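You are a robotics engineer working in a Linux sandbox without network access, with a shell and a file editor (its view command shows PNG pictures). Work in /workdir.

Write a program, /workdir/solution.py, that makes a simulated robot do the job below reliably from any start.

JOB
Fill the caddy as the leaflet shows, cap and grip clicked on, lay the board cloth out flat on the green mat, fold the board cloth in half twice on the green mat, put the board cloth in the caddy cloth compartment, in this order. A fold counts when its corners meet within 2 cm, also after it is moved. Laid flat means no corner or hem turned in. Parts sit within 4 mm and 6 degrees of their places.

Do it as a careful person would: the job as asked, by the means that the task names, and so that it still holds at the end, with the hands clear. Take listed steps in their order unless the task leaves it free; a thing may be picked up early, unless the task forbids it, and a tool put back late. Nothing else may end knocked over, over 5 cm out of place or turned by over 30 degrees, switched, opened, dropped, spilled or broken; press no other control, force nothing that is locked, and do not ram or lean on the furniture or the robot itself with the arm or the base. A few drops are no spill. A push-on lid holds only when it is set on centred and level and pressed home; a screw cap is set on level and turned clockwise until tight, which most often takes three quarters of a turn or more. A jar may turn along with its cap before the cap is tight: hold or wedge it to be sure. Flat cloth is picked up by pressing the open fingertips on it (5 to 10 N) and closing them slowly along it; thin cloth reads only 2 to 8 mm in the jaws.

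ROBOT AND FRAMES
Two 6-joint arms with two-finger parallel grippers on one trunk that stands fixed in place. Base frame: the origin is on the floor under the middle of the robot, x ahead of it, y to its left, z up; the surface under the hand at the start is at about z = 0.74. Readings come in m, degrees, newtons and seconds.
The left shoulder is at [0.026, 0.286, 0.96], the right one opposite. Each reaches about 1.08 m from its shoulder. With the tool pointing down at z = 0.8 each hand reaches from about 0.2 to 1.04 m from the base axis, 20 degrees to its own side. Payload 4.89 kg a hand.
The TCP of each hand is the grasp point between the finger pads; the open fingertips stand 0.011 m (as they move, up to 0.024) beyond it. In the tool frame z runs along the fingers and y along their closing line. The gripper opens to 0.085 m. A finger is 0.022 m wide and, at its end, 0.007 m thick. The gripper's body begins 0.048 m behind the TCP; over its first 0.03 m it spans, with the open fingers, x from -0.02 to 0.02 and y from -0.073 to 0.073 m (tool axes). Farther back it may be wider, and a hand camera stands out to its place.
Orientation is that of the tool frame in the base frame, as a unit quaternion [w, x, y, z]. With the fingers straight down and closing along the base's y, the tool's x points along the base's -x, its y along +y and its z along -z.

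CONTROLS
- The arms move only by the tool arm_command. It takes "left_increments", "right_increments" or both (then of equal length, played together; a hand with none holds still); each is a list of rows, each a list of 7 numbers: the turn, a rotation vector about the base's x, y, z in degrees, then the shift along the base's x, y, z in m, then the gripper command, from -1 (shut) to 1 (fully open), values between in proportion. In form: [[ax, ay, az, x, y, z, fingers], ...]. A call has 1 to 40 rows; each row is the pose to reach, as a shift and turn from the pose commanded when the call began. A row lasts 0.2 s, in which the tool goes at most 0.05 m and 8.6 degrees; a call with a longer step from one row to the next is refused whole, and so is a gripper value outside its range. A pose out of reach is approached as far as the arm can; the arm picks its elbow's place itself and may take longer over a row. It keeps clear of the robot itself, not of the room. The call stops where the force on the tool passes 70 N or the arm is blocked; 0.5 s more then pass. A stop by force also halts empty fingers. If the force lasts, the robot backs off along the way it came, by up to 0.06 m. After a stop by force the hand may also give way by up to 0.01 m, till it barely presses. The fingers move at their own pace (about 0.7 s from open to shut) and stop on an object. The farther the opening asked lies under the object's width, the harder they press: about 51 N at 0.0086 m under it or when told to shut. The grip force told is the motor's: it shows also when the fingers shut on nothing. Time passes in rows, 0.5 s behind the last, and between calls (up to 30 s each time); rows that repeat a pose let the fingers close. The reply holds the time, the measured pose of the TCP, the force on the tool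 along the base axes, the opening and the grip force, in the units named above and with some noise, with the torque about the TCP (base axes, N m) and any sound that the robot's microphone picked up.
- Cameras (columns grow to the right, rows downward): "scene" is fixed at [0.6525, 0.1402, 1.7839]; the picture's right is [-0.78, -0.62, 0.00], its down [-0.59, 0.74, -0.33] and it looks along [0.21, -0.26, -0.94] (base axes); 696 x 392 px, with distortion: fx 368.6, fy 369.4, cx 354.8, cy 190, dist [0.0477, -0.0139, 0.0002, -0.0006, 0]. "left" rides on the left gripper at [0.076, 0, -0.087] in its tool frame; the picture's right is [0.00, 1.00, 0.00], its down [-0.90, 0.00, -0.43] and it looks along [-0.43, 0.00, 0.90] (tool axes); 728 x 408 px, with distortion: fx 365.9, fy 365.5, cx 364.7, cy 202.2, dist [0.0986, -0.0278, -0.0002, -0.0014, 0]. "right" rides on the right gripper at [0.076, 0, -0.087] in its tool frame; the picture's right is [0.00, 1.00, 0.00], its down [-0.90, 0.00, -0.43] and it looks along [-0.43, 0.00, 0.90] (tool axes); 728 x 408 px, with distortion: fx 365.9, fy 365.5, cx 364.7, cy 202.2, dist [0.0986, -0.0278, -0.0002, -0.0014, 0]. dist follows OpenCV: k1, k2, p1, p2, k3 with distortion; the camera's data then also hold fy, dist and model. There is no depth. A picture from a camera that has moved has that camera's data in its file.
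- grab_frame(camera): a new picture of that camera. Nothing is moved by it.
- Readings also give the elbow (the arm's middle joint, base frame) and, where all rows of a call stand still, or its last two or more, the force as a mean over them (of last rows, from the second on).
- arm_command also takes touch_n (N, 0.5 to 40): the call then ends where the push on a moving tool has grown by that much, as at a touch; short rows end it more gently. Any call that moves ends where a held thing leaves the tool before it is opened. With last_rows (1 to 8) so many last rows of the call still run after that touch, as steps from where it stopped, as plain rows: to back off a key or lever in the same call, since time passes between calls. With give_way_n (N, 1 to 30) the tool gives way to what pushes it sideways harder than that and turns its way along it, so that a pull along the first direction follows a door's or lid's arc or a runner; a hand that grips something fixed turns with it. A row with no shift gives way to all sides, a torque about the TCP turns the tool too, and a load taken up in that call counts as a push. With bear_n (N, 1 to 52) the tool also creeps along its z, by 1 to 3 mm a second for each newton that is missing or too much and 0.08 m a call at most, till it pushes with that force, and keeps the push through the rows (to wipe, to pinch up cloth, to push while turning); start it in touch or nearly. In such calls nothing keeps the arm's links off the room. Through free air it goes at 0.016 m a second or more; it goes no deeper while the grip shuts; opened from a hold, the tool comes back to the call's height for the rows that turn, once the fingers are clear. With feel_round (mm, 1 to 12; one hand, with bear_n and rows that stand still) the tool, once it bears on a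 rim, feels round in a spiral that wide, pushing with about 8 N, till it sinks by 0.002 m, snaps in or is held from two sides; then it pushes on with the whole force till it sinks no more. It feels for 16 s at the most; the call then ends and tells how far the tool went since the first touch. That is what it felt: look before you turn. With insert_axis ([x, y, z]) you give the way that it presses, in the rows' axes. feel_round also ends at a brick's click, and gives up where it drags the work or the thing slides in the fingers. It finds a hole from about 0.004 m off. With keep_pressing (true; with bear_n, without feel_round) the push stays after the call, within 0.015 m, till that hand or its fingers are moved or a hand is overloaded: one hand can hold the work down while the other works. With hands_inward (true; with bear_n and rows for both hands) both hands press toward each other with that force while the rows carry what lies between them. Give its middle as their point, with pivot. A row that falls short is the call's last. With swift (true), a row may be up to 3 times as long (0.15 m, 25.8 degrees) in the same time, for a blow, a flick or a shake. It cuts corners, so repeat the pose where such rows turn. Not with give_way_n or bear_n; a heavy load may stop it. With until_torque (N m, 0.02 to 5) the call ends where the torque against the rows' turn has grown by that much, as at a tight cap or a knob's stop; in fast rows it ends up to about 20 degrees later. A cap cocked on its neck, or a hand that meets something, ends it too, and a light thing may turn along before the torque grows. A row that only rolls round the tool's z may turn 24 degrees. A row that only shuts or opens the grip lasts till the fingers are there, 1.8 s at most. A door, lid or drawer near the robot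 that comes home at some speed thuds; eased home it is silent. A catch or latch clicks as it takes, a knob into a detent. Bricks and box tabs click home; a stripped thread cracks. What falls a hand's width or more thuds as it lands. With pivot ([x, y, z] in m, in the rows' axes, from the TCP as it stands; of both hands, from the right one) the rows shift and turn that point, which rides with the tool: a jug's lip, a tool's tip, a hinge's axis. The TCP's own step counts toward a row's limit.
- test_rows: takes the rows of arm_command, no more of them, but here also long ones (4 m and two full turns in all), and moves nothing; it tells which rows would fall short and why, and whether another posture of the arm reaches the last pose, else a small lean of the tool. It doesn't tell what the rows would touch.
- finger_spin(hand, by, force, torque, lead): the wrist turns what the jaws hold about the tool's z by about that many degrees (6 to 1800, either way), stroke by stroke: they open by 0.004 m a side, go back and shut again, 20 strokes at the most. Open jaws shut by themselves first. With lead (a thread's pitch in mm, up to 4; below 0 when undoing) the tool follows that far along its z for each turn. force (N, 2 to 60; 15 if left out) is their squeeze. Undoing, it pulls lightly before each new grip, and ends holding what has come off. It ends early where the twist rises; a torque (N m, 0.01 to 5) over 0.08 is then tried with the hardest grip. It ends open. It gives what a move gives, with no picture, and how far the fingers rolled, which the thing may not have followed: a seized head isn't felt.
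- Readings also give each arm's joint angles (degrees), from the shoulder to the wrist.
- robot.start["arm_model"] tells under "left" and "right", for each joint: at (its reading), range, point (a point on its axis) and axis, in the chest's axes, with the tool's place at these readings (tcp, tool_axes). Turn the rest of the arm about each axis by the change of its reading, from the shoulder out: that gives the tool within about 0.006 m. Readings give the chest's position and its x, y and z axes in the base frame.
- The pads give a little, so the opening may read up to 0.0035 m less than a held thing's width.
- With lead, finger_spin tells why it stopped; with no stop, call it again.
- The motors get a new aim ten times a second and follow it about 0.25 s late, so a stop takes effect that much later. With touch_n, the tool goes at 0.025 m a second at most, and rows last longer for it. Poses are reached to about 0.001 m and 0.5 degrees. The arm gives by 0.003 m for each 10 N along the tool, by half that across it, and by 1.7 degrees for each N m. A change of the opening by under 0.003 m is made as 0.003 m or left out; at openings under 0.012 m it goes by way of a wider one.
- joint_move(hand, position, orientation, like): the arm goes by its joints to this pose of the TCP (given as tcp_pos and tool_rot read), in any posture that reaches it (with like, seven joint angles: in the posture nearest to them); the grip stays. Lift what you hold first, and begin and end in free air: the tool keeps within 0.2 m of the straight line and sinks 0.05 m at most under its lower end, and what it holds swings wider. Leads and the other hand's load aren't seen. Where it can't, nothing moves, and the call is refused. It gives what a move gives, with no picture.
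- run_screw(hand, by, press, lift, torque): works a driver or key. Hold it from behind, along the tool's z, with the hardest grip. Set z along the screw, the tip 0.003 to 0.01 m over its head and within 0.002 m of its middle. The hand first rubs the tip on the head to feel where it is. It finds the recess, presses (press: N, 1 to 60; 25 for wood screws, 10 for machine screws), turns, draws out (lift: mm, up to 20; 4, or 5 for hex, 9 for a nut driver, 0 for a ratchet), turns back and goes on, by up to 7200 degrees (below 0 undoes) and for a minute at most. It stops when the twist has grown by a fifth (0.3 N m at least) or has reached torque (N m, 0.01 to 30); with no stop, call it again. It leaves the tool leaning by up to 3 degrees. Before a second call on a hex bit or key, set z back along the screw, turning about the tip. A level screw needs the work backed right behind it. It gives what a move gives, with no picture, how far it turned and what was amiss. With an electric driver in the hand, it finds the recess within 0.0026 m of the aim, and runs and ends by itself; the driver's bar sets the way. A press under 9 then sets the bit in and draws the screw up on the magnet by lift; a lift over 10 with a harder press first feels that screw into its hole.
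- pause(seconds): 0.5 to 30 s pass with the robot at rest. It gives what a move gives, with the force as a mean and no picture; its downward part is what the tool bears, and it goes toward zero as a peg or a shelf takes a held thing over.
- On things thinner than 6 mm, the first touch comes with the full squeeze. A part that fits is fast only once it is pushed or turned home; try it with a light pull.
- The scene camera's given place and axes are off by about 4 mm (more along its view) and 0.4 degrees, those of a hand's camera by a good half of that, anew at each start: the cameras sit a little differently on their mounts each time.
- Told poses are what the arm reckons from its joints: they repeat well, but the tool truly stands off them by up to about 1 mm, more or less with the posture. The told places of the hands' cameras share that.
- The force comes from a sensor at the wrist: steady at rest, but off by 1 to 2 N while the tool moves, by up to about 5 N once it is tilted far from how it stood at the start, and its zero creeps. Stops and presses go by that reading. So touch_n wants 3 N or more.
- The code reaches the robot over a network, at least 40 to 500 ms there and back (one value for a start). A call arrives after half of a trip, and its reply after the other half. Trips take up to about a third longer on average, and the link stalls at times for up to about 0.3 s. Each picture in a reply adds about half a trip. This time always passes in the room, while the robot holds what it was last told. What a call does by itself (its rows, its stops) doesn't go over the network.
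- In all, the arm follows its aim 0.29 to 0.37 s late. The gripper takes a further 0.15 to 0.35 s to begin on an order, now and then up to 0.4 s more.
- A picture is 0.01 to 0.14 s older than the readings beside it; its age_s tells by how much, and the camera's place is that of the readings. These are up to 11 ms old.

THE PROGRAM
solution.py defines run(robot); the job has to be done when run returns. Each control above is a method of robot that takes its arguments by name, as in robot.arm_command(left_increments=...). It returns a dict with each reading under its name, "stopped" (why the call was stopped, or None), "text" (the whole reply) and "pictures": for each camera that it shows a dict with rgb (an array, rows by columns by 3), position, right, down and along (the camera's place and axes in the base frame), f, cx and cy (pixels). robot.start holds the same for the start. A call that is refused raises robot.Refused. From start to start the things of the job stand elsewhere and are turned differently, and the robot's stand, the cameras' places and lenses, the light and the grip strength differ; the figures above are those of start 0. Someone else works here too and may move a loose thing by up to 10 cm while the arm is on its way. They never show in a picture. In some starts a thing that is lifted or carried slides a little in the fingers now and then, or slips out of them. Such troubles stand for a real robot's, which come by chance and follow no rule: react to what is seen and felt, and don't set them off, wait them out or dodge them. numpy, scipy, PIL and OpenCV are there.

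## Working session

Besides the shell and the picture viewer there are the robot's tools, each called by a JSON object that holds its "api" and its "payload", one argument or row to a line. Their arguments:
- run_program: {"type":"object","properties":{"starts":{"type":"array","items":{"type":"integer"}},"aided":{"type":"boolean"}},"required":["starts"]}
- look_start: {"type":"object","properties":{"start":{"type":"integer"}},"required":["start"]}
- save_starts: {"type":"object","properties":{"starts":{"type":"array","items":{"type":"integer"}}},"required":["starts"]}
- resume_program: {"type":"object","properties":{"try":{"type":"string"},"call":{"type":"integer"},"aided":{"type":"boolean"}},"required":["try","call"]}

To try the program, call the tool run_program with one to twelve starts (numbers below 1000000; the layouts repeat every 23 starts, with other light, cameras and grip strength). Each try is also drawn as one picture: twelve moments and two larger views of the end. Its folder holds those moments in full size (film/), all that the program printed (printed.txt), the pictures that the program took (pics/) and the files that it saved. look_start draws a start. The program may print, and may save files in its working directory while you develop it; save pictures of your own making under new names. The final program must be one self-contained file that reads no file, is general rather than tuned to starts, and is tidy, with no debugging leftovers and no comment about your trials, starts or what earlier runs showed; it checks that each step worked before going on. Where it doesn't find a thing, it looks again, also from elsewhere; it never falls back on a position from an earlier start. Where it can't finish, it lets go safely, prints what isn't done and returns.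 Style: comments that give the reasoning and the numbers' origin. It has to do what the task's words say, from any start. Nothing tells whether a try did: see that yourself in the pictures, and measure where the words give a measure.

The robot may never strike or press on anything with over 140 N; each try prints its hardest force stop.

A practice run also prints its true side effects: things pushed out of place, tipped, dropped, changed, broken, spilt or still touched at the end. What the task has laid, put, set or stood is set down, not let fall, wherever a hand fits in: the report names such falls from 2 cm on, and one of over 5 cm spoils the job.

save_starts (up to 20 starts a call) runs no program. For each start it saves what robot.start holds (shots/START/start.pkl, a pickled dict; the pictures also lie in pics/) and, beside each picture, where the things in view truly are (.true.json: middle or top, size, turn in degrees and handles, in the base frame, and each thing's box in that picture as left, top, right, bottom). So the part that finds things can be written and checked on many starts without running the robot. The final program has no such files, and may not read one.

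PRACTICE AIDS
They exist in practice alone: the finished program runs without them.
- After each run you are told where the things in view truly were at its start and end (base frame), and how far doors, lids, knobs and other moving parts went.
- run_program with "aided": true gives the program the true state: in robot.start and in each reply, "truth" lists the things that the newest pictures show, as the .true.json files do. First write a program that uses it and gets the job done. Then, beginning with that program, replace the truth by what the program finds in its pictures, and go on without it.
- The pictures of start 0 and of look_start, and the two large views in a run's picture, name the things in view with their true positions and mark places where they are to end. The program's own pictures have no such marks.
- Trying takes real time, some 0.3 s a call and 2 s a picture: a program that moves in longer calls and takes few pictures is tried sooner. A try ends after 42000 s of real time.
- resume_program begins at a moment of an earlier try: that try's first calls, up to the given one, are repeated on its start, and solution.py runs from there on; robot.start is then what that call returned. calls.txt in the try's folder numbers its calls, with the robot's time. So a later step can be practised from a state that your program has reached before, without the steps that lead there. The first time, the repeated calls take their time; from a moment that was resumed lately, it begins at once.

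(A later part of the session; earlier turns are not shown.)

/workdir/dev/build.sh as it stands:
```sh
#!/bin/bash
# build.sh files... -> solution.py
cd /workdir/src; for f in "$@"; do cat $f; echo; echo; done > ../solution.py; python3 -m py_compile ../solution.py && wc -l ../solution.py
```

```bash
cd /workdir && ls && ls src dev && wc -l src/* && cat dev/b.sh && cat src/a_base.py
```

```text
__pycache__
dev
pics
runs
shots
solution.py
src
start0
dev:
a.png
b.png
b.sh
back.py
build.sh
c1.py
chk.py
chk_heap.py
cl.py
core.py
e1.py
e10.py
e11.py
e12.py
e13.py
e14.py
e15.py
e16.py
e17.py
e18.py
e19.py
e2.py
e20.py
e21.py
e22.py
e23.py
e3.py
e4.py
e5.py
e6.py
e7.py
e8.py
e9.py
f_cloth_v1.py
g1.py
g2.py
k1.py
k2.py
lay.py
lib0.py
m1.py
m2.py
rect.py
rows.py
sheet.py
sheet0.png
sheet1.png
sheet2.png
sheet3.png
showc.py
sol065.py
sub.py
t_carry_corner.py
tile.py
v.py
v1.py
v10.py
v11.py
v12.py
v2.py
v3.py
v4.py
v5.py
v6.py
v7.py
v8.py
v9.py
w1.py
w2.py
w3.py
w4.py

src:
a_base.py
b_things.py
c_eyes.py
c_see.py
d_kit.py
e_shape.py
f_cloth.py
t_all.py
t_cloth.py
t_drag.py
t_draw.py
t_f.py
t_kit.py
t_lib.py
t_res.py
t_survey.py
t_truth.py
t_x.py
z_dbg.py
   277 src/a_base.py
   150 src/b_things.py
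   245 src/c_eyes.py
   235 src/c_see.py
   484 src/d_kit.py
    94 src/e_shape.py
   525 src/f_cloth.py
    11 src/t_all.py
    13 src/t_cloth.py
     7 src/t_drag.py
    19 src/t_draw.py
    15 src/t_f.py
     8 src/t_kit.py
    38 src/t_lib.py
    11 src/t_res.py
    24 src/t_survey.py
    46 src/t_truth.py
    16 src/t_x.py
    13 src/z_dbg.py
  2231 total
#!/bin/bash
/workdir/dev/build.sh a_base.py z_dbg.py b_things.py c_see.py c_eyes.py d_kit.py e_shape.py f_cloth.py "$@"
"""Fill the board-care caddy, then spread, fold and stow the board cloth.

Lengths are in metres, angles in degrees, forces in newtons, all in the base frame.
A pose is a pair (position, rotation matrix).
"""
from collections import namedtuple
from itertools import permutations, product

import cv2
import numpy as np
from scipy.optimize import linear_sum_assignment
from scipy.spatial.transform import Rotation
np.set_printoptions(precision=4, suppress=True, linewidth=170)  #DBG

LEFT, RIGHT = HANDS = ('left', 'right')
SIDE = {LEFT: -1, RIGHT: 1}
TABLE = 0.74
UP = np.array([0., 0., 1.])


class Trouble(Exception):
    """A step that did not work, even after it was tried again."""


# ---------------------------------------------------------------- geometry

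def unit(v):
    v = np.asarray(v, float)
    return v / np.maximum(np.linalg.norm(v, axis=-1, keepdims=True), 1e-12)


def norm(v):
    return np.linalg.norm(v, axis=-1)


def turn(vector):
    return Rotation.from_rotvec(vector, degrees=True).as_matrix()


def turn_of(R):
    return Rotation.from_matrix(R).as_rotvec(degrees=True)


def rx(angle):
    return turn(np.multiply.outer(angle, [1., 0., 0.]))


def ry(angle):
    return turn(np.multiply.outer(angle, [0., 1., 0.]))


def rz(angle):
    return turn(np.multiply.outer(angle, UP))


def at(xy, z):
    return np.array([xy[0], xy[1], z], float)


def bearing(v):
    return np.degrees(np.arctan2(v[1], v[0]))


def heading(angle):
    return np.array([np.cos(np.radians(angle)), np.sin(np.radians(angle))])


def wrap(angle, period=360):
    return (angle + period / 2) % period - period / 2


def grid(*axes):
    """Every combination of the given values, one to a row."""
    return np.stack(np.meshgrid(*axes, indexing='ij'), -1).reshape(-1, len(axes)).astype(float)


def tool(spin=0., lean=0., roll=0.):
    """Fingers down, leaning toward the bearing `spin`, with the camera on the side behind."""
    return rz(spin) @ ry(-np.asarray(lean)) @ rx(roll) @ np.diag([-1., 1., -1.])


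# ---------------------------------------------------------------- the arms' shape

# From robot.start["arm_model"]: the first joints stand here, upper arm and forearm span 0.817,
# the wrist is set off by 0.134 and 0.1, and the TCP lies 0.242 beyond it.
BASE = {LEFT: np.array([0.06, 0.42, 0.96]), RIGHT: np.array([0.06, -0.42, 0.96])}
MAX_STRETCH, MAX_ROLL = 0.806, 172
CAMERA, SIGHT = np.array([0.076, 0., -0.087]), unit([-0.43, 0., 0.90])
OPEN = 0.085


def wrist(hand, p, z):
    """The wrist's centre, the normal of the arm's plane and the middle wrist joint's axis."""
    centre = p - 0.242 * z
    d = centre - BASE[hand]
    offset = np.arcsin(np.minimum(0.134 / np.hypot(d[..., 0], d[..., 1]), 1))
    swing = np.arctan2(d[..., 1], d[..., 0]) - SIDE[hand] * offset
    normal = np.stack([-np.sin(swing), np.cos(swing), 0 * swing], -1)
    return centre, normal, unit(np.cross(z, normal))


def posture(hand, p, R):
    """How far the arm is stretched, and how far its last joint is rolled."""
    z, x = R[..., 2], R[..., 0]
    centre, normal, axis = wrist(hand, p, z)
    stretch = norm(centre - 0.1 * axis - SIDE[hand] * 0.134 * normal - BASE[hand])
    return stretch, np.degrees(np.arctan2((np.cross(axis, x) * z).sum(-1), -(axis * x).sum(-1)))


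def in_reach(hand, p, R):
    stretch, roll = posture(hand, p, R)
    return (stretch < MAX_STRETCH) & (abs(roll) < MAX_ROLL)


def rolled(hand, p, z, roll):
    """The orientation that has its fingers along z and the last joint at that roll."""
    x = turn(-z * roll) @ -wrist(hand, p, z)[2]
    return np.stack([x, np.cross(z, x), z], -1)


def tip(gap):
    """How far the fingertips stand beyond the TCP: they swing on 57 mm links, 11 to 24.5 mm."""
    return -0.0323 + np.sqrt(0.057 ** 2 - (gap / 2 - 0.005) ** 2)


def clearance(hand, p, R, gap, balls):
    """For each pose, the least room between the hand or forearm and the balls (x, y, z, radius)."""
    if not len(balls):
        return np.ones(len(p))
    X = balls[:, :3].astype(np.float32)
    q = ((X - p[:, None]) @ R).astype(np.float32)
    q[..., 1] = abs(q[..., 1])

    def box(low, high):
        return norm(np.maximum(np.maximum(np.float32(low) - q, q - np.float32(high)), 0))

    def link(a, b):
        d, e = X - a[:, None], (b - a)[:, None]
        share = np.clip((d * e).sum(-1) / (e * e).sum(-1), 0, 1)
        return norm(d - share[..., None] * e) - 0.045

    centre, normal, axis = wrist(hand, p, R[..., 2])
    bend = centre - 0.1 * axis
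    forearm = bend - SIDE[hand] * 0.134 * normal
    barrel = np.hypot(np.maximum(norm(q[..., :2]) - 0.039, 0),
                      np.maximum(abs(q[..., 2] + 0.18) - 0.105, 0))
    room = np.min([box([-0.011, gap / 2, -0.03], [0.011, gap / 2 + 0.012, tip(gap)]),  # fingers
                   box([-0.02, 0, -0.08], [0.02, gap / 2 + 0.03, -0.03]),              # knuckles
                   box([0.03, 0, -0.125], [0.10, 0.022, -0.07]),                       # camera
                   box([-0.056, 0, -0.128], [0, 0.018, -0.084]),                       # plug box
                   barrel, link(centre + 0.02 * axis, bend), link(bend, forearm),
                   link(forearm, forearm + 0.2 * unit(BASE[hand] - forearm))], 0)
    return (room - balls[:, 3]).min(1)


def lowest(p, R, gap):
    """The height of the hand's lowest point."""
    corners = np.vstack([grid([-0.011, 0.011], [-gap / 2 - 0.007, gap / 2 + 0.007], [tip(gap)]),
                         grid([-0.02, 0.02], [-gap / 2 - 0.03, gap / 2 + 0.03], [-0.03]),
                         grid([-0.056, 0.10], [-0.022, 0.022], [-0.075]),
                         grid([-0.04, 0.04], [-0.04, 0.04], [-0.08, -0.28])])
    return p[..., 2] + (R[..., 2, :] @ corners.T).min(-1)


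# ---------------------------------------------------------------- moving

class Arms:
    """Moves to poses in the base frame, on top of the robot's rows of increments."""

    def __init__(self, robot):
        self.robot, self.last = robot, robot.start
        self.gap = {hand: OPEN for hand in HANDS}   # the openings asked for
        self.heard = ''

    def pos(self, hand):
        return np.array(self.last[hand + '_tcp_pos'])

    def rot(self, hand):
        return Rotation.from_quat(np.roll(self.last[hand + '_tool_rot'], -1)).as_matrix()

    def pose(self, hand):
        return self.pos(hand), self.rot(hand)

    def opening(self, hand):
        return self.last[hand + '_finger_gap']

    def force(self, hand):
        return np.array(self.last.get(hand + '_mean force', self.last[hand + '_force']))

    def torque(self, hand):
        return np.array(self.last[hand + '_wrist_torque'])

    def send(self, paths, gaps=None, **options):
        """Play one pose to a row for each hand. True if every row was reached."""
        gaps, done = gaps or {}, 0
        count = len(next(iter(paths.values())))
        finished = True
        while done < count and finished:
            rows = {}
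            for hand, path in paths.items():
                p0, R0 = self.pose(hand)
                rows[hand] = []
                for k in range(done, min(done + 40, count)):
                    swing = turn_of(path[k][1] @ R0.T)
                    if norm(swing) > 165:   # a rotation vector would jump at half a turn
                        break
                    gap = gaps[hand][k] if hand in gaps else self.gap[hand]
                    rows[hand].append([*map(float, swing), *map(float, path[k][0] - p0),
                                       float(np.clip(2 * gap / OPEN - 1, -1, 1))])
            size = min(map(len, rows.values()))
            self.last = self.robot.arm_command(
                **{hand + '_increments': rows[hand][:size] for hand in rows}, **options)
            done += size
            self.heard += ''.join(line for line in self.last['text'].splitlines() if 'heard' in line)
            finished = not self.last['stopped'] and 'out of reach' not in self.last['text']
            self.tell(options)  #DBG
        self.gap.update({hand: gaps[hand][-1] for hand in gaps})
        return finished

    def tell(self, options):  #DBG
        for l in self.last['text'].split('\n'):  #DBG
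            if 'force on the tool changed' in l or ('touch_n' in options and 'touch' in l and 'sound' not in l): continue  #DBG
            if any(w in l for w in ('reach', 'sound', 'heard', 'stopped', 'click', 'went', 'left the')): dbg('   !', self.last['time'], l[:230])  #DBG

    def go(self, ways, step=0.045, hold=0, ease=False, **options):
        """Move each hand through its poses in straight lines, `step` to a row.

        The last joint's roll is blended, so that it never winds past its end. `hold` rows of
        standing still follow. An orientation of None keeps the one before.
        """
        ways = {hand: [way] if isinstance(way, tuple) else way for hand, way in ways.items()}
        paths = {hand: [] for hand in ways}
        now = {hand: self.pose(hand) for hand in ways}
        for leg in zip(*ways.values()):
            goal = {hand: (np.array(p, float), now[hand][1] if R is None else R)
                    for hand, (p, R) in zip(ways, leg)}
            rolls = {hand: (posture(hand, *now[hand])[1], posture(hand, *goal[hand])[1])
                     for hand in ways}
            count = 1
            for hand in ways:
                length = norm(goal[hand][0] - now[hand][0])
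                swing = np.degrees(np.arccos(min(1, now[hand][1][:, 2] @ goal[hand][1][:, 2])))
                # A row may turn by 8.6 degrees; the arm's own swing adds to the roll.
                count = max(count, length / step,
                            (abs(rolls[hand][1] - rolls[hand][0]) + swing) / 7.5 + 15 * length)
            count = int(np.ceil(count * (1.5 if ease else 1)))
            for hand in ways:
                (p0, R0), (p1, R1), (roll0, roll1) = now[hand], goal[hand], rolls[hand]
                for t in np.arange(1, count + 1) / count:
                    t = t * t * (3 - 2 * t) if ease else t
                    p, z = p0 + t * (p1 - p0), unit(R0[:, 2] + t * (R1[:, 2] - R0[:, 2]))
                    paths[hand].append((p, rolled(hand, p, z, roll0 + t * (roll1 - roll0))))
            now = goal
        return self.send({hand: path + path[-1:] * hold for hand, path in paths.items()}, **options)

    def move(self, hand, *poses, **options):
        return self.go({hand: list(poses)}, **options)

    def travel(self, hand, *poses):
        """Move through free air, and come to rest."""
        if not self.move(hand, *poses, hold=1) and self.last['stopped']:
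            raise Trouble(f'the {hand} hand was stopped on its way')

    def shift(self, hand, by, **options):
        return self.move(hand, (self.pos(hand) + by, None), **options)

    def grip(self, gaps, rows=1, hold=0, **options):
        """Bring the jaws to these openings, evenly over so many rows."""
        steps = {hand: [*np.linspace(self.gap[hand], gap, rows + 1)[1:], *[gap] * hold]
                 for hand, gap in gaps.items()}
        return self.send({hand: [self.pose(hand)] * (rows + hold) for hand in gaps}, steps, **options)

    def picture(self, camera):
        reply = self.robot.grab_frame(camera=camera)
        self.truth = reply.get('truth')  #DBG
        keep(self, reply['pictures'][camera], camera)  #DBG
        return reply['pictures'][camera]
```

```bash
cd /workdir && sed -n 1,420p src/f_cloth.py
```

```text
# ---------------------------------------------------------------- spreading, folding, stowing

DOWN = [0, 0, -1]
BITE = 0.04     # the opening with which the cloth is pinched
FINGER = 0.011  # half a finger's width


def tips(xyz, R, gap=0.):
    """The pose that has the middle between the fingertips at this point."""
    return np.array(xyz, float) - tip(gap) * R[:, 2], R


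def hovering(xy, R, gap):
    """From where the fingers come down on a spot: along their own axis, which keeps the two arms apart."""
    return tips(at(xy, MAT_Z) - 0.14 * R[:, 2], R, gap)


class Pair:
    """The hands as one body: for each, its fingertips' place from their middle and its orientation."""

    def __init__(self, hands):
        self.hands = hands

    @classmethod
    def abreast(cls, width, spin, lean):
        return cls({hand: (np.array([0, -SIDE[hand] * width / 2, 0]), tool(SIDE[hand] * spin, lean))
                    for hand in HANDS})

    def poses(self, x, y, z, tilt=0., spin=0.):
        """The hands' poses, with the fingers tilted forward by at least that, and more for reach."""
        for more in range(0, 40, 2):
            swing = ry(-tilt - more) @ rz(spin)
            poses = {hand: tips([x, y, z] + swing @ place, swing @ R) for hand, (place, R) in self.hands.items()}
            if all(in_reach(hand, *pose) for hand, pose in poses.items()):
                break
        if more: dbg('   more tilt', x, y, z, tilt, more)  #DBG
        return poses

    def ways(self, stops):
        poses = [self.poses(*stop) for stop in stops]
        return {hand: [pose[hand] for pose in poses] for hand in self.hands}


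class Spoilt(Exception):
    """A move went wrong, and the cloth has to be looked at anew."""


class Cloth:
    def __init__(self, arms, eyes, kit):
        self.arms, self.eyes, self.kit = arms, eyes, kit
        self.y = eyes.mat.p[1]
        self.seen = None    # its latest outline
        self.tried = []     # where corners were pinched

    # ---- looking

    def park(self, hand):
        if norm(self.arms.pos(hand) - PARK[hand][0]) > 0.01:
            self.arms.gap[hand] = OPEN
            self.arms.travel(hand, PARK[hand])

    def calibrate(self):
        """Three views of the mat's edges tell how the left camera sits on its mount."""
        self.park(RIGHT)
        pictures = self.eyes.around(LEFT, self.eyes.mat.p, 0.42, (90, 0, -90))
        self.eyes.mat = fit(self.eyes.mat, pictures, STANDING, reaches=(12, 8, 5, 3, 2.5), calibrate=True)
        self.y = self.eyes.mat.p[1]
        dbg('mat', self.eyes.mat.p, self.eyes.mat.yaw, self.eyes.mat.match, self.eyes.mounts[LEFT])  #DBG

    def whereabouts(self):
        for hand in (RIGHT, LEFT):
            self.park(hand)
        plan = Plan([TABLE_EDGE - 0.05, self.y - 0.7], [1.15, self.y + 0.7], 0.004)
        for patch in plan.patches(plan.votes([self.eyes.snap('scene')], 'orange', MAT_Z) > 0.5, 0.004, 0.01):
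            return patch.mean(0)
        raise Trouble('the cloth is nowhere to be seen')

    def look(self, target, distance, z=MAT_Z + 0.001):
        """Get the cloth's whole outline, with one hand; the other keeps out of the way."""
        for _ in range(5):
            hand, other = (LEFT, RIGHT) if target[1] > self.y - 0.12 else (RIGHT, LEFT)
            self.park(other)
            self.arms.gap[hand] = OPEN
            picture = self.eyes.look(hand, at(target, TABLE), SIDE[hand] * 90, distance)
            plan = Plan(np.subtract(target[:2], 0.3), np.add(target[:2], 0.3), 0.001)
            mask = plan.votes([picture], 'orange', z) > 0.5
            mask = cv2.morphologyEx(np.uint8(mask), cv2.MORPH_CLOSE, plan.disc(0.002))
            if mask.sum() * plan.cell ** 2 < 0.004:
                target = self.whereabouts()
                continue
            self.seen = Outline(plan, mask)
            self.audit(picture, plan, z)  #DBG
            shown = cv2.erode(picture.sample(plan.where(picture, z), picture.free), plan.disc(0.003), borderValue=0)
            if plan.read(shown, self.seen.xy).all():
                return picture
            target, distance = self.seen.middle, min(distance + 0.06, 0.58)
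        raise Trouble('the cloth cannot be seen as a whole')

    def truth(self, tag, camera=None):  #DBG
        if camera and self.arms.robot.start.get('truth'): self.arms.picture(camera)  #DBG
        for t in self.arms.truth or ():  #DBG
            if t['name'] == 'board cloth':  #DBG
                C = np.array(t['own_corners']); self.C = C; d = sorted(norm(a - b) for i, a in enumerate(C) for b in C[:i])  #DBG
                dbg('TRUE', tag, '%.0f' % self.arms.last['time'], C.round(3).tolist(), 'open', t['lies_open'], 'top', t['top_z'], 'pairs', (np.array(d) * 1000).round().astype(int).tolist())  #DBG
                return d  #DBG

    def audit(self, picture, plan, z):  #DBG
        o = self.seen; self.C = np.zeros((0, 3)); self.truth('look')  #DBG
        dbg('  seen area %.4f' % o.area, 'quad', o.quad.round(3).tolist(), 'sides', (o.sides * 1000).round().astype(int), 'missing', (o.missing * 1000).round().astype(int))  #DBG
        im = np.clip(picture.sample(plan.where(picture, z))[::-1, ::-1, ::-1] * 190, 0, 255).astype(np.uint8).copy()  #DBG
        px = lambda q: (int(len(im[0]) - 1 - (q[1] - plan.low[1]) / plan.cell), int(len(im) - 1 - (q[0] - plan.low[0]) / plan.cell))  #DBG
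        for k, q in enumerate(self.C): cv2.circle(im, px(q), 5, (255, 0, 0), -1)  #DBG
        cv2.imwrite('t%03d.png' % _N[0], im)  #DBG

    # ---- the hands' moves

    def fingertips(self, hand):
        return self.arms.pos(hand) + tip(0) * self.arms.rot(hand)[:, 2]

    def orientation(self, hand, places, spins, leans, gap):
        """The orientation nearest to the first spin and lean in which the hand gets to all the places."""
        options = [(abs(spin - spins[0]) + 0.7 * abs(lean - leans[0]), tool(spin, lean))
                   for spin in spins for lean in leans]
        obstacles = self.eyes.obstacles()
        for _, R in sorted(options, key=lambda option: option[0]):
            p = np.array([pose[0] for xy in places for pose in (tips(at(xy, TABLE), R, gap), hovering(xy, R, gap))])
            Rs = np.tile(R, (len(p), 1, 1))
            if in_reach(hand, p, Rs).all() and clearance(hand, p, Rs, gap, obstacles).min() > 0.006:
                return R
        return None

    def touch(self, spots, gap, over=0.016):
        """Set the fingertips down on these spots: for each hand a place and an orientation."""
        arms = self.arms
        if any(R is None for _, R in spots.values()):
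            raise Spoilt
        arms.gap.update({hand: gap for hand in spots})
        if not arms.go({hand: [hovering(xy, R, gap), tips(at(xy, MAT_Z + over), R, gap)]
                        for hand, (xy, R) in spots.items()}, hold=1):
            raise Spoilt
        for hand, (xy, R) in spots.items():
            arms.move(hand, tips(at(xy, TABLE - 0.005), R, gap), touch_n=4)

    def holding(self, hand):
        """The jaws read 0 when they are empty, 0.002 on a single ridge of cloth and 0.008 on a wad."""
        return 0.001 < self.arms.opening(hand) < 0.012

    def pinch(self, hands):
        """Close slowly while pressing on the cloth, which rises in a ridge between the fingers."""
        self.arms.grip({hand: 0 for hand in hands}, rows=5, hold=2, bear_n=8, insert_axis=DOWN)
        dbg('  pinched', [(h, self.fingertips(h).round(4).tolist(), self.arms.opening(h)) for h in hands])  #DBG
        if not all(map(self.holding, hands)):
            raise Spoilt

    def carry(self, ways, **options):
        if not self.arms.go(ways, **options) or not all(map(self.holding, ways)):
            dbg('LOST', [self.arms.opening(h) for h in ways], self.arms.last['stopped'])  #DBG
            raise Spoilt

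    def let_go(self, gap, back):
        """Open, draw the fingers out of the cloth that way, and rise."""
        arms = self.arms
        arms.grip({hand: gap for hand in back}, rows=2)
        arms.go({hand: [(arms.pos(hand) + back[hand], None), (arms.pos(hand) + back[hand] + 0.1 * UP, None)]
                 for hand in back}, step=0.025)

    def along_fingers(self):
        return {hand: -0.04 * self.arms.rot(hand)[:, 2] for hand in HANDS}

    def lay_down(self):
        """After a slip: set down on the table whatever the hands still hold, and let go."""
        arms = self.arms
        held = [hand for hand in HANDS if self.holding(hand)]
        for hand in HANDS:
            if hand not in held and norm(arms.pos(hand) - PARK[hand][0]) > 0.01:
                self.let_go(0.05, {hand: 0.01 * UP})
                self.park(hand)
        if len(held) == 1 and self.fingertips(held[0])[2] > 0.79:
            self.trail(held[0])
        elif held:
            down = min(0.765 - min(self.fingertips(hand)[2] for hand in held), 0)
            arms.go({hand: (arms.pos(hand) + down * UP, None) for hand in held}, step=0.02, touch_n=15)
            self.let_go(0.05, {hand: 0.01 * UP for hand in held})

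    # ---- spreading

    def corner_grip(self, hand, corner, depth):
        """Leaning back a little, the fingers press with their inner edge, where the corner is wide enough."""
        xy = corner.xy + depth * corner.into
        R = self.orientation(hand, [xy], [bearing(corner.into)], (-4, -10, -16, -22, 6, 14, 22), BITE)
        return None if R is None or xy[0] < TABLE_EDGE + 0.03 else (xy, R)

    def take_corner(self, corners):
        """Pinch the first of these corners that is in reach and was not just tried. Returns it and the hand."""
        corners = sorted(corners, key=lambda corner: any(norm(corner.xy - xy) < 0.02 for xy in self.tried[-2:]))
        for corner, hand in product([*corners, *self.seen.spots()], HANDS):
            grips = [self.corner_grip(hand, corner, depth) for depth in (0.022, 0.035)]
            if None not in grips:
                break
        else:
            raise Trouble('the cloth is out of reach')
        self.tried.append(corner.xy)
        self.park(RIGHT if hand == LEFT else LEFT)
        for xy, R in grips:
            self.touch({hand: (xy, R)}, BITE, over=0.06)
            try:
                self.pinch([hand])
                self.carry({hand: tips(at(xy, TABLE + 0.04), R)}, step=0.015, hold=1)
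                return corner, hand
            except Spoilt:
                self.let_go(BITE, {hand: 0.01 * UP})
        raise Spoilt

    def open_out(self):
        """Draw a corner at one side away from the heap's long axis: its pleats open like a fan."""
        seen = self.seen
        middle, along = rectangle(seen.xy)
        home = np.array([0.78, self.y])

        def outward(corner):
            return heading(along + 90) * np.sign((corner.xy - middle) @ heading(along + 90))

        def worth(corner):
            return ((corner.xy - middle + 0.3 * (home - middle)) @ outward(corner)
                    - 0.3 * abs((corner.xy - middle) @ heading(along)) - 0.0012 * max(corner.angle - 105, 0))

        corner, hand = self.take_corner(sorted(seen.corners(), key=worth, reverse=True))
        start = corner.xy
        end = np.clip(start + 0.24 * unit(outward(corner) + 9 * (home - start)), home - [0.1, 0.1], home + [0.1, 0.3])
        dbg('OPEN OUT', hand, start, end)  #DBG
        R = self.orientation(hand, [end], bearing(start - end) + np.array([0, 30, -30, 60, -60, 90, -90, 135, -135, 180]),
                             (0, 10, -10, 20, -20, 30), 0)
        if R is None:
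            raise Spoilt
        self.carry({hand: [tips(at(end, TABLE + 0.03), R), tips(at(end, MAT_Z + 0.008), R)]}, step=0.025)
        self.let_go(0.05, {hand: 0.02 * UP})
        return (seen.middle + end) / 2

    def trail(self, hand):
        """Let it hang at full length (its diagonal is 0.41), and lay it down in a line.

        What touches down first hung lowest, so that end of the line is a true corner. The left hand
        lays it aslant, with that end where it reaches best.
        """
        arms = self.arms
        start, end = ([0.88, 0.38], [0.67, 0.02]) if hand == LEFT else ([0.88, self.y], [0.66, self.y + 0.05])
        alone = Pair({hand: (np.zeros(3), tool())})
        self.carry({hand: [(at(arms.pos(hand), max(arms.pos(hand)[2], 0.98)), None), alone.poses(*start, 1.18, 35)[hand]]},
                   step=0.03, hold=5)
        self.carry(alone.ways([(*start, 1.14, 35), (*end, 0.765, 10)]), step=0.025)
        self.let_go(0.05, {hand: 0.02 * UP})
        return np.add(start, end) / 2

    def shake_out(self):
        """Hang it from an outlying corner; from a true one, that leaves it with nothing but pleats."""
        middle = self.seen.xy.mean(0)
        _, hand = self.take_corner(sorted(self.seen.corners(), key=lambda corner: (
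            -norm(corner.xy - middle) - 0.5 * (corner.xy - middle) @ heading(60))))
        dbg('SHAKE OUT', hand)  #DBG
        return self.trail(hand)

    def end_grips(self):
        """Grips on two opposite corners: only those can lie so far apart."""
        pairs = [(a, b) for a, b in permutations(self.seen.corners(), 2)
                 if norm(a.xy - b.xy) > 0.355 and a.xy[1] - b.xy[1] > 0.15]
        for ends in sorted(pairs, key=lambda ends: -norm(ends[0].xy - ends[1].xy)):
            grips = {hand: self.corner_grip(hand, corner, 0.028) for hand, corner in zip(HANDS, ends)}
            if None not in grips.values():
                return grips

    def hem_grip(self, hand, stretch, inward):
        """A grip near the start of this stretch of border that raises a ridge along it."""
        for k in range(18, 80, 4):
            along = unit(stretch[k + 40] - stretch[k - 8])
            across = inward * np.array([-along[1], along[0]])
            xy = stretch[k] + (0.008 + BITE / 2) * across
            # Both fingers have to be on the cloth with their whole width.
            if all(self.seen.depth(xy + side * (BITE / 2 + 0.002) * across - FINGER * along) > 0.004 for side in (-1, 1)):
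                R = self.orientation(hand, [xy], bearing(along) + np.array([0, 12, -12, 24, -24]),
                                     (12, 6, 18, 0, 24, -6, -12, -18), BITE)
                return None if R is None else (xy, R)

    def hem_grips(self):
        """Grips on both ends of a hem, if one is to be seen that the hands reach."""
        if self.seen.area < 0.031:
            return None     # a heap's border is all folds
        # What hung free in the last lay is now on the far side.
        hems = [hem for hem in self.seen.hems() if hem[0] < 3.5 and hem[1][:, 0].min() > TABLE_EDGE + 0.04]
        for odd, stretch in sorted(hems, key=lambda hem: hem[0] - 6 * hem[1][:, 0].mean()):
            ends = sorted([(stretch, 1), (stretch[::-1], -1)], key=lambda end: -end[0][0, 1])
            grips = {hand: self.hem_grip(hand, *end) for hand, end in zip(HANDS, ends)}
            dbg('hem %.1f' % odd, [e[0][0].round(3).tolist() for e in ends], [g is not None for g in grips.values()])  #DBG
            # One behind the other, the hands would be in each other's way.
            if None not in grips.values() and grips[LEFT][0][1] - grips[RIGHT][0][1] > 0.07:
                return grips

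    def stretch(self):
        """Draw the hands apart until the held edge is taut; returns a width that is just slack."""
        arms = self.arms

        def pull():
            return (arms.force(RIGHT)[1] - arms.force(LEFT)[1]) / 2

        slack = pull()
        for _ in range(30):
            width = self.fingertips(LEFT)[1] - self.fingertips(RIGHT)[1]
            if pull() - slack > 3.5 or width > 0.38:
                break
            self.carry({hand: (arms.pos(hand) - [0, SIDE[hand] * 0.004, 0], None) for hand in HANDS}, hold=2)
        dbg('  stretched', width, pull() - slack, [arms.opening(h) for h in HANDS])  #DBG
        return width - 0.006

    def hang_and_lay(self, grips):
        """Lift the cloth with both hands, stretch it, and lay it toward the robot.

        Dragged on, it unrolls what is tucked under at its far end. A held hem is let go beyond
        the table's edge, where it falls open.
        """
        arms = self.arms
        self.touch(grips, BITE, over=0.035)
        self.pinch(HANDS)
        width = norm(self.fingertips(LEFT) - self.fingertips(RIGHT))
        self.carry({hand: (arms.pos(hand) + 0.06 * UP, None) for hand in HANDS}, step=0.015, hold=1)
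        self.carry(Pair.abreast(width - 0.015, 90, 15).poses(0.8, max(self.y, 0.06), 1.07, 15), step=0.03, hold=3)
        width = self.stretch()
        pair, y = Pair.abreast(width, 90, 15), max(self.y, width / 2 - 0.11)    # the right hand keeps off the caddy
        self.truth('hanging', 'scene')  #DBG
        self.carry(pair.ways([(0.98, y, 1.05, 45)]), step=0.03, hold=3, ease=True)
        self.carry(pair.ways([(0.93, y, 0.98, 45), (0.82, y, 0.86, 45), (0.67, y, 0.775, 40)]), step=0.025, hold=1)
        # Only a sheet that lies open has weight enough on the table to stay there.
        plan = Plan([0.7, y - 0.25], [1.05, y + 0.25], 0.003)
        area = plan.votes([self.eyes.snap('scene')], 'orange', MAT_Z).sum() * plan.cell ** 2
        dbg('  lying %.4f' % area)  #DBG
        if area > 0.055:
            self.carry(pair.ways([(TABLE_EDGE - 0.04, y, 0.75, 45)]), step=0.025, hold=1)
        self.let_go(0.03, self.along_fingers())

    def draw_onto_mat(self):
        """Press lightly on its far corners, and draw it along until the near hem is on the mat.

        Leaning fingers press with their rear edge, which takes the cloth along; flat tips slide on it.
        """
        arms, seen, spots, shifts = self.arms, self.seen, {}, {}
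        for hand, corner in ((LEFT, FAR_LEFT), (RIGHT, FAR_RIGHT)):
            start, end = seen.inside(corner, 0.022), np.array([0.942, self.y - SIDE[hand] * (seen.sides[2] / 2 - 0.021)])
            R = self.orientation(hand, [start, end + [FINGER, 0]], SIDE[hand] * np.array([15, 0]), range(30, 46, 3), 0)
            spots[hand], shifts[hand] = (start + [FINGER, 0], R), at(end - start, 0)
        self.touch(spots, 0)
        arms.go({hand: (arms.pos(hand) + shifts[hand], None) for hand in HANDS},
                step=0.008, hold=2, bear_n=4, insert_axis=DOWN)
        arms.go({hand: (arms.pos(hand) + [-0.05, 0, 0.15], None) for hand in HANDS})

    def on_mat(self):
        return self.eyes.on_mat(np.c_[self.seen.quad, np.full(4, MAT_Z)], 0).all()

    def spread(self):
        self.look(self.whereabouts(), 0.42)
        fresh = True    # the pleats of a heap that was not yet hung up open most easily like a fan
        for _ in range(40):
            seen, target = self.seen, np.array([0.78, self.y])
            whole, sharp = abs(seen.sides - CLOTH) < 0.009, seen.missing < 0.007
            if whole.all() and sharp.all() and self.on_mat():
                return
            try:
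                if whole[2] and sharp[2:].all() and seen.quad[2:, 0].max() < 0.87 and seen.area > 0.055:
                    dbg('DRAW')  #DBG
                    self.draw_onto_mat()
                elif grips := self.hem_grips() or self.end_grips():
                    dbg('HANG', norm(grips[LEFT][0] - grips[RIGHT][0]))  #DBG
                    self.hang_and_lay(grips)
                elif fresh and seen.middle[1] > self.y:
                    fresh, target = False, seen.middle
                    target = self.open_out()
                else:
                    target = seen.middle
                    target = self.shake_out()
            except Spoilt:
                dbg('spoilt')  #DBG
                self.settle()
            self.look(target, 0.52)
        raise Trouble('the cloth does not lie flat')

    def settle(self):
        try:
            self.lay_down()
        except Spoilt:      # the other hand lost it too
            self.lay_down()

    # ---- folding

    def fold_once(self):
        """Lift it by both ends of its middle line, so that it hangs double, and lay it down."""
        quad, y = self.seen.quad, self.y
        ends = {LEFT: quad[[NEAR_LEFT, FAR_LEFT]].mean(0), RIGHT: quad[[NEAR_RIGHT, FAR_RIGHT]].mean(0)}
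        across = unit(ends[LEFT] - ends[RIGHT])
        spots = {hand: ends[hand] + SIDE[hand] * 0.02 * across for hand in HANDS}
        lean = next(lean for lean in range(10, 40, 2) if in_reach(RIGHT, *tips(at(spots[RIGHT], 0.9), tool(90, lean))))
        self.touch({hand: (spots[hand], tool(bearing(SIDE[hand] * across), lean)) for hand in HANDS}, BITE)
        self.pinch(HANDS)
        pair = Pair.abreast(norm(self.fingertips(LEFT) - self.fingertips(RIGHT)), 90, lean)
        self.carry(pair.ways([(quad[:, 0].mean() + 0.02, y, 0.85), (0.87, y, 0.9)]), step=0.02, hold=2)
        self.carry(pair.ways([(0.87, y, 0.885, 10), (0.8, y, 0.825, 20), (0.73, y, 0.77, 40), (0.7, y, 0.753, 45)]),
                   step=0.02, hold=1)
        self.let_go(0.025, self.along_fingers())
        self.look([0.77, y], 0.42)
        dbg('FOLD1', np.round(self.truth('fold1') or [], 3)[:2], loud=True)  #DBG
        if (abs(self.seen.sides - CLOTH / np.array([1, 2, 1, 2])) > [0.012, 0.007, 0.012, 0.007]).any() or not self.on_mat():
            raise Spoilt

    def pinch_lower_hem(self, hem, out):
        """Fingers that press on two layers pinch only the upper one. So that is pushed back first."""
        arms, R, strip = self.arms, tool(bearing(-out), -3), 0.
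        for _ in range(4):
            self.touch({LEFT: (hem - (strip + 0.014 - FINGER) * out, R)}, BITE)
            arms.shift(LEFT, at(-0.023 * out, 0), step=0.003, hold=1, bear_n=5, insert_axis=DOWN)
            arms.move(LEFT, (arms.pos(LEFT) + 0.012 * UP, None), tips(at(hem + 0.003 * out, MAT_Z + 0.013), R, BITE), hold=2)
            hem, strip = bared_strip(self.eyes.snap(LEFT), hem, out)
            dbg('  strip', hem, strip)  #DBG
            if strip > 0.013:
                xy = hem + (FINGER - 0.009) * out
```

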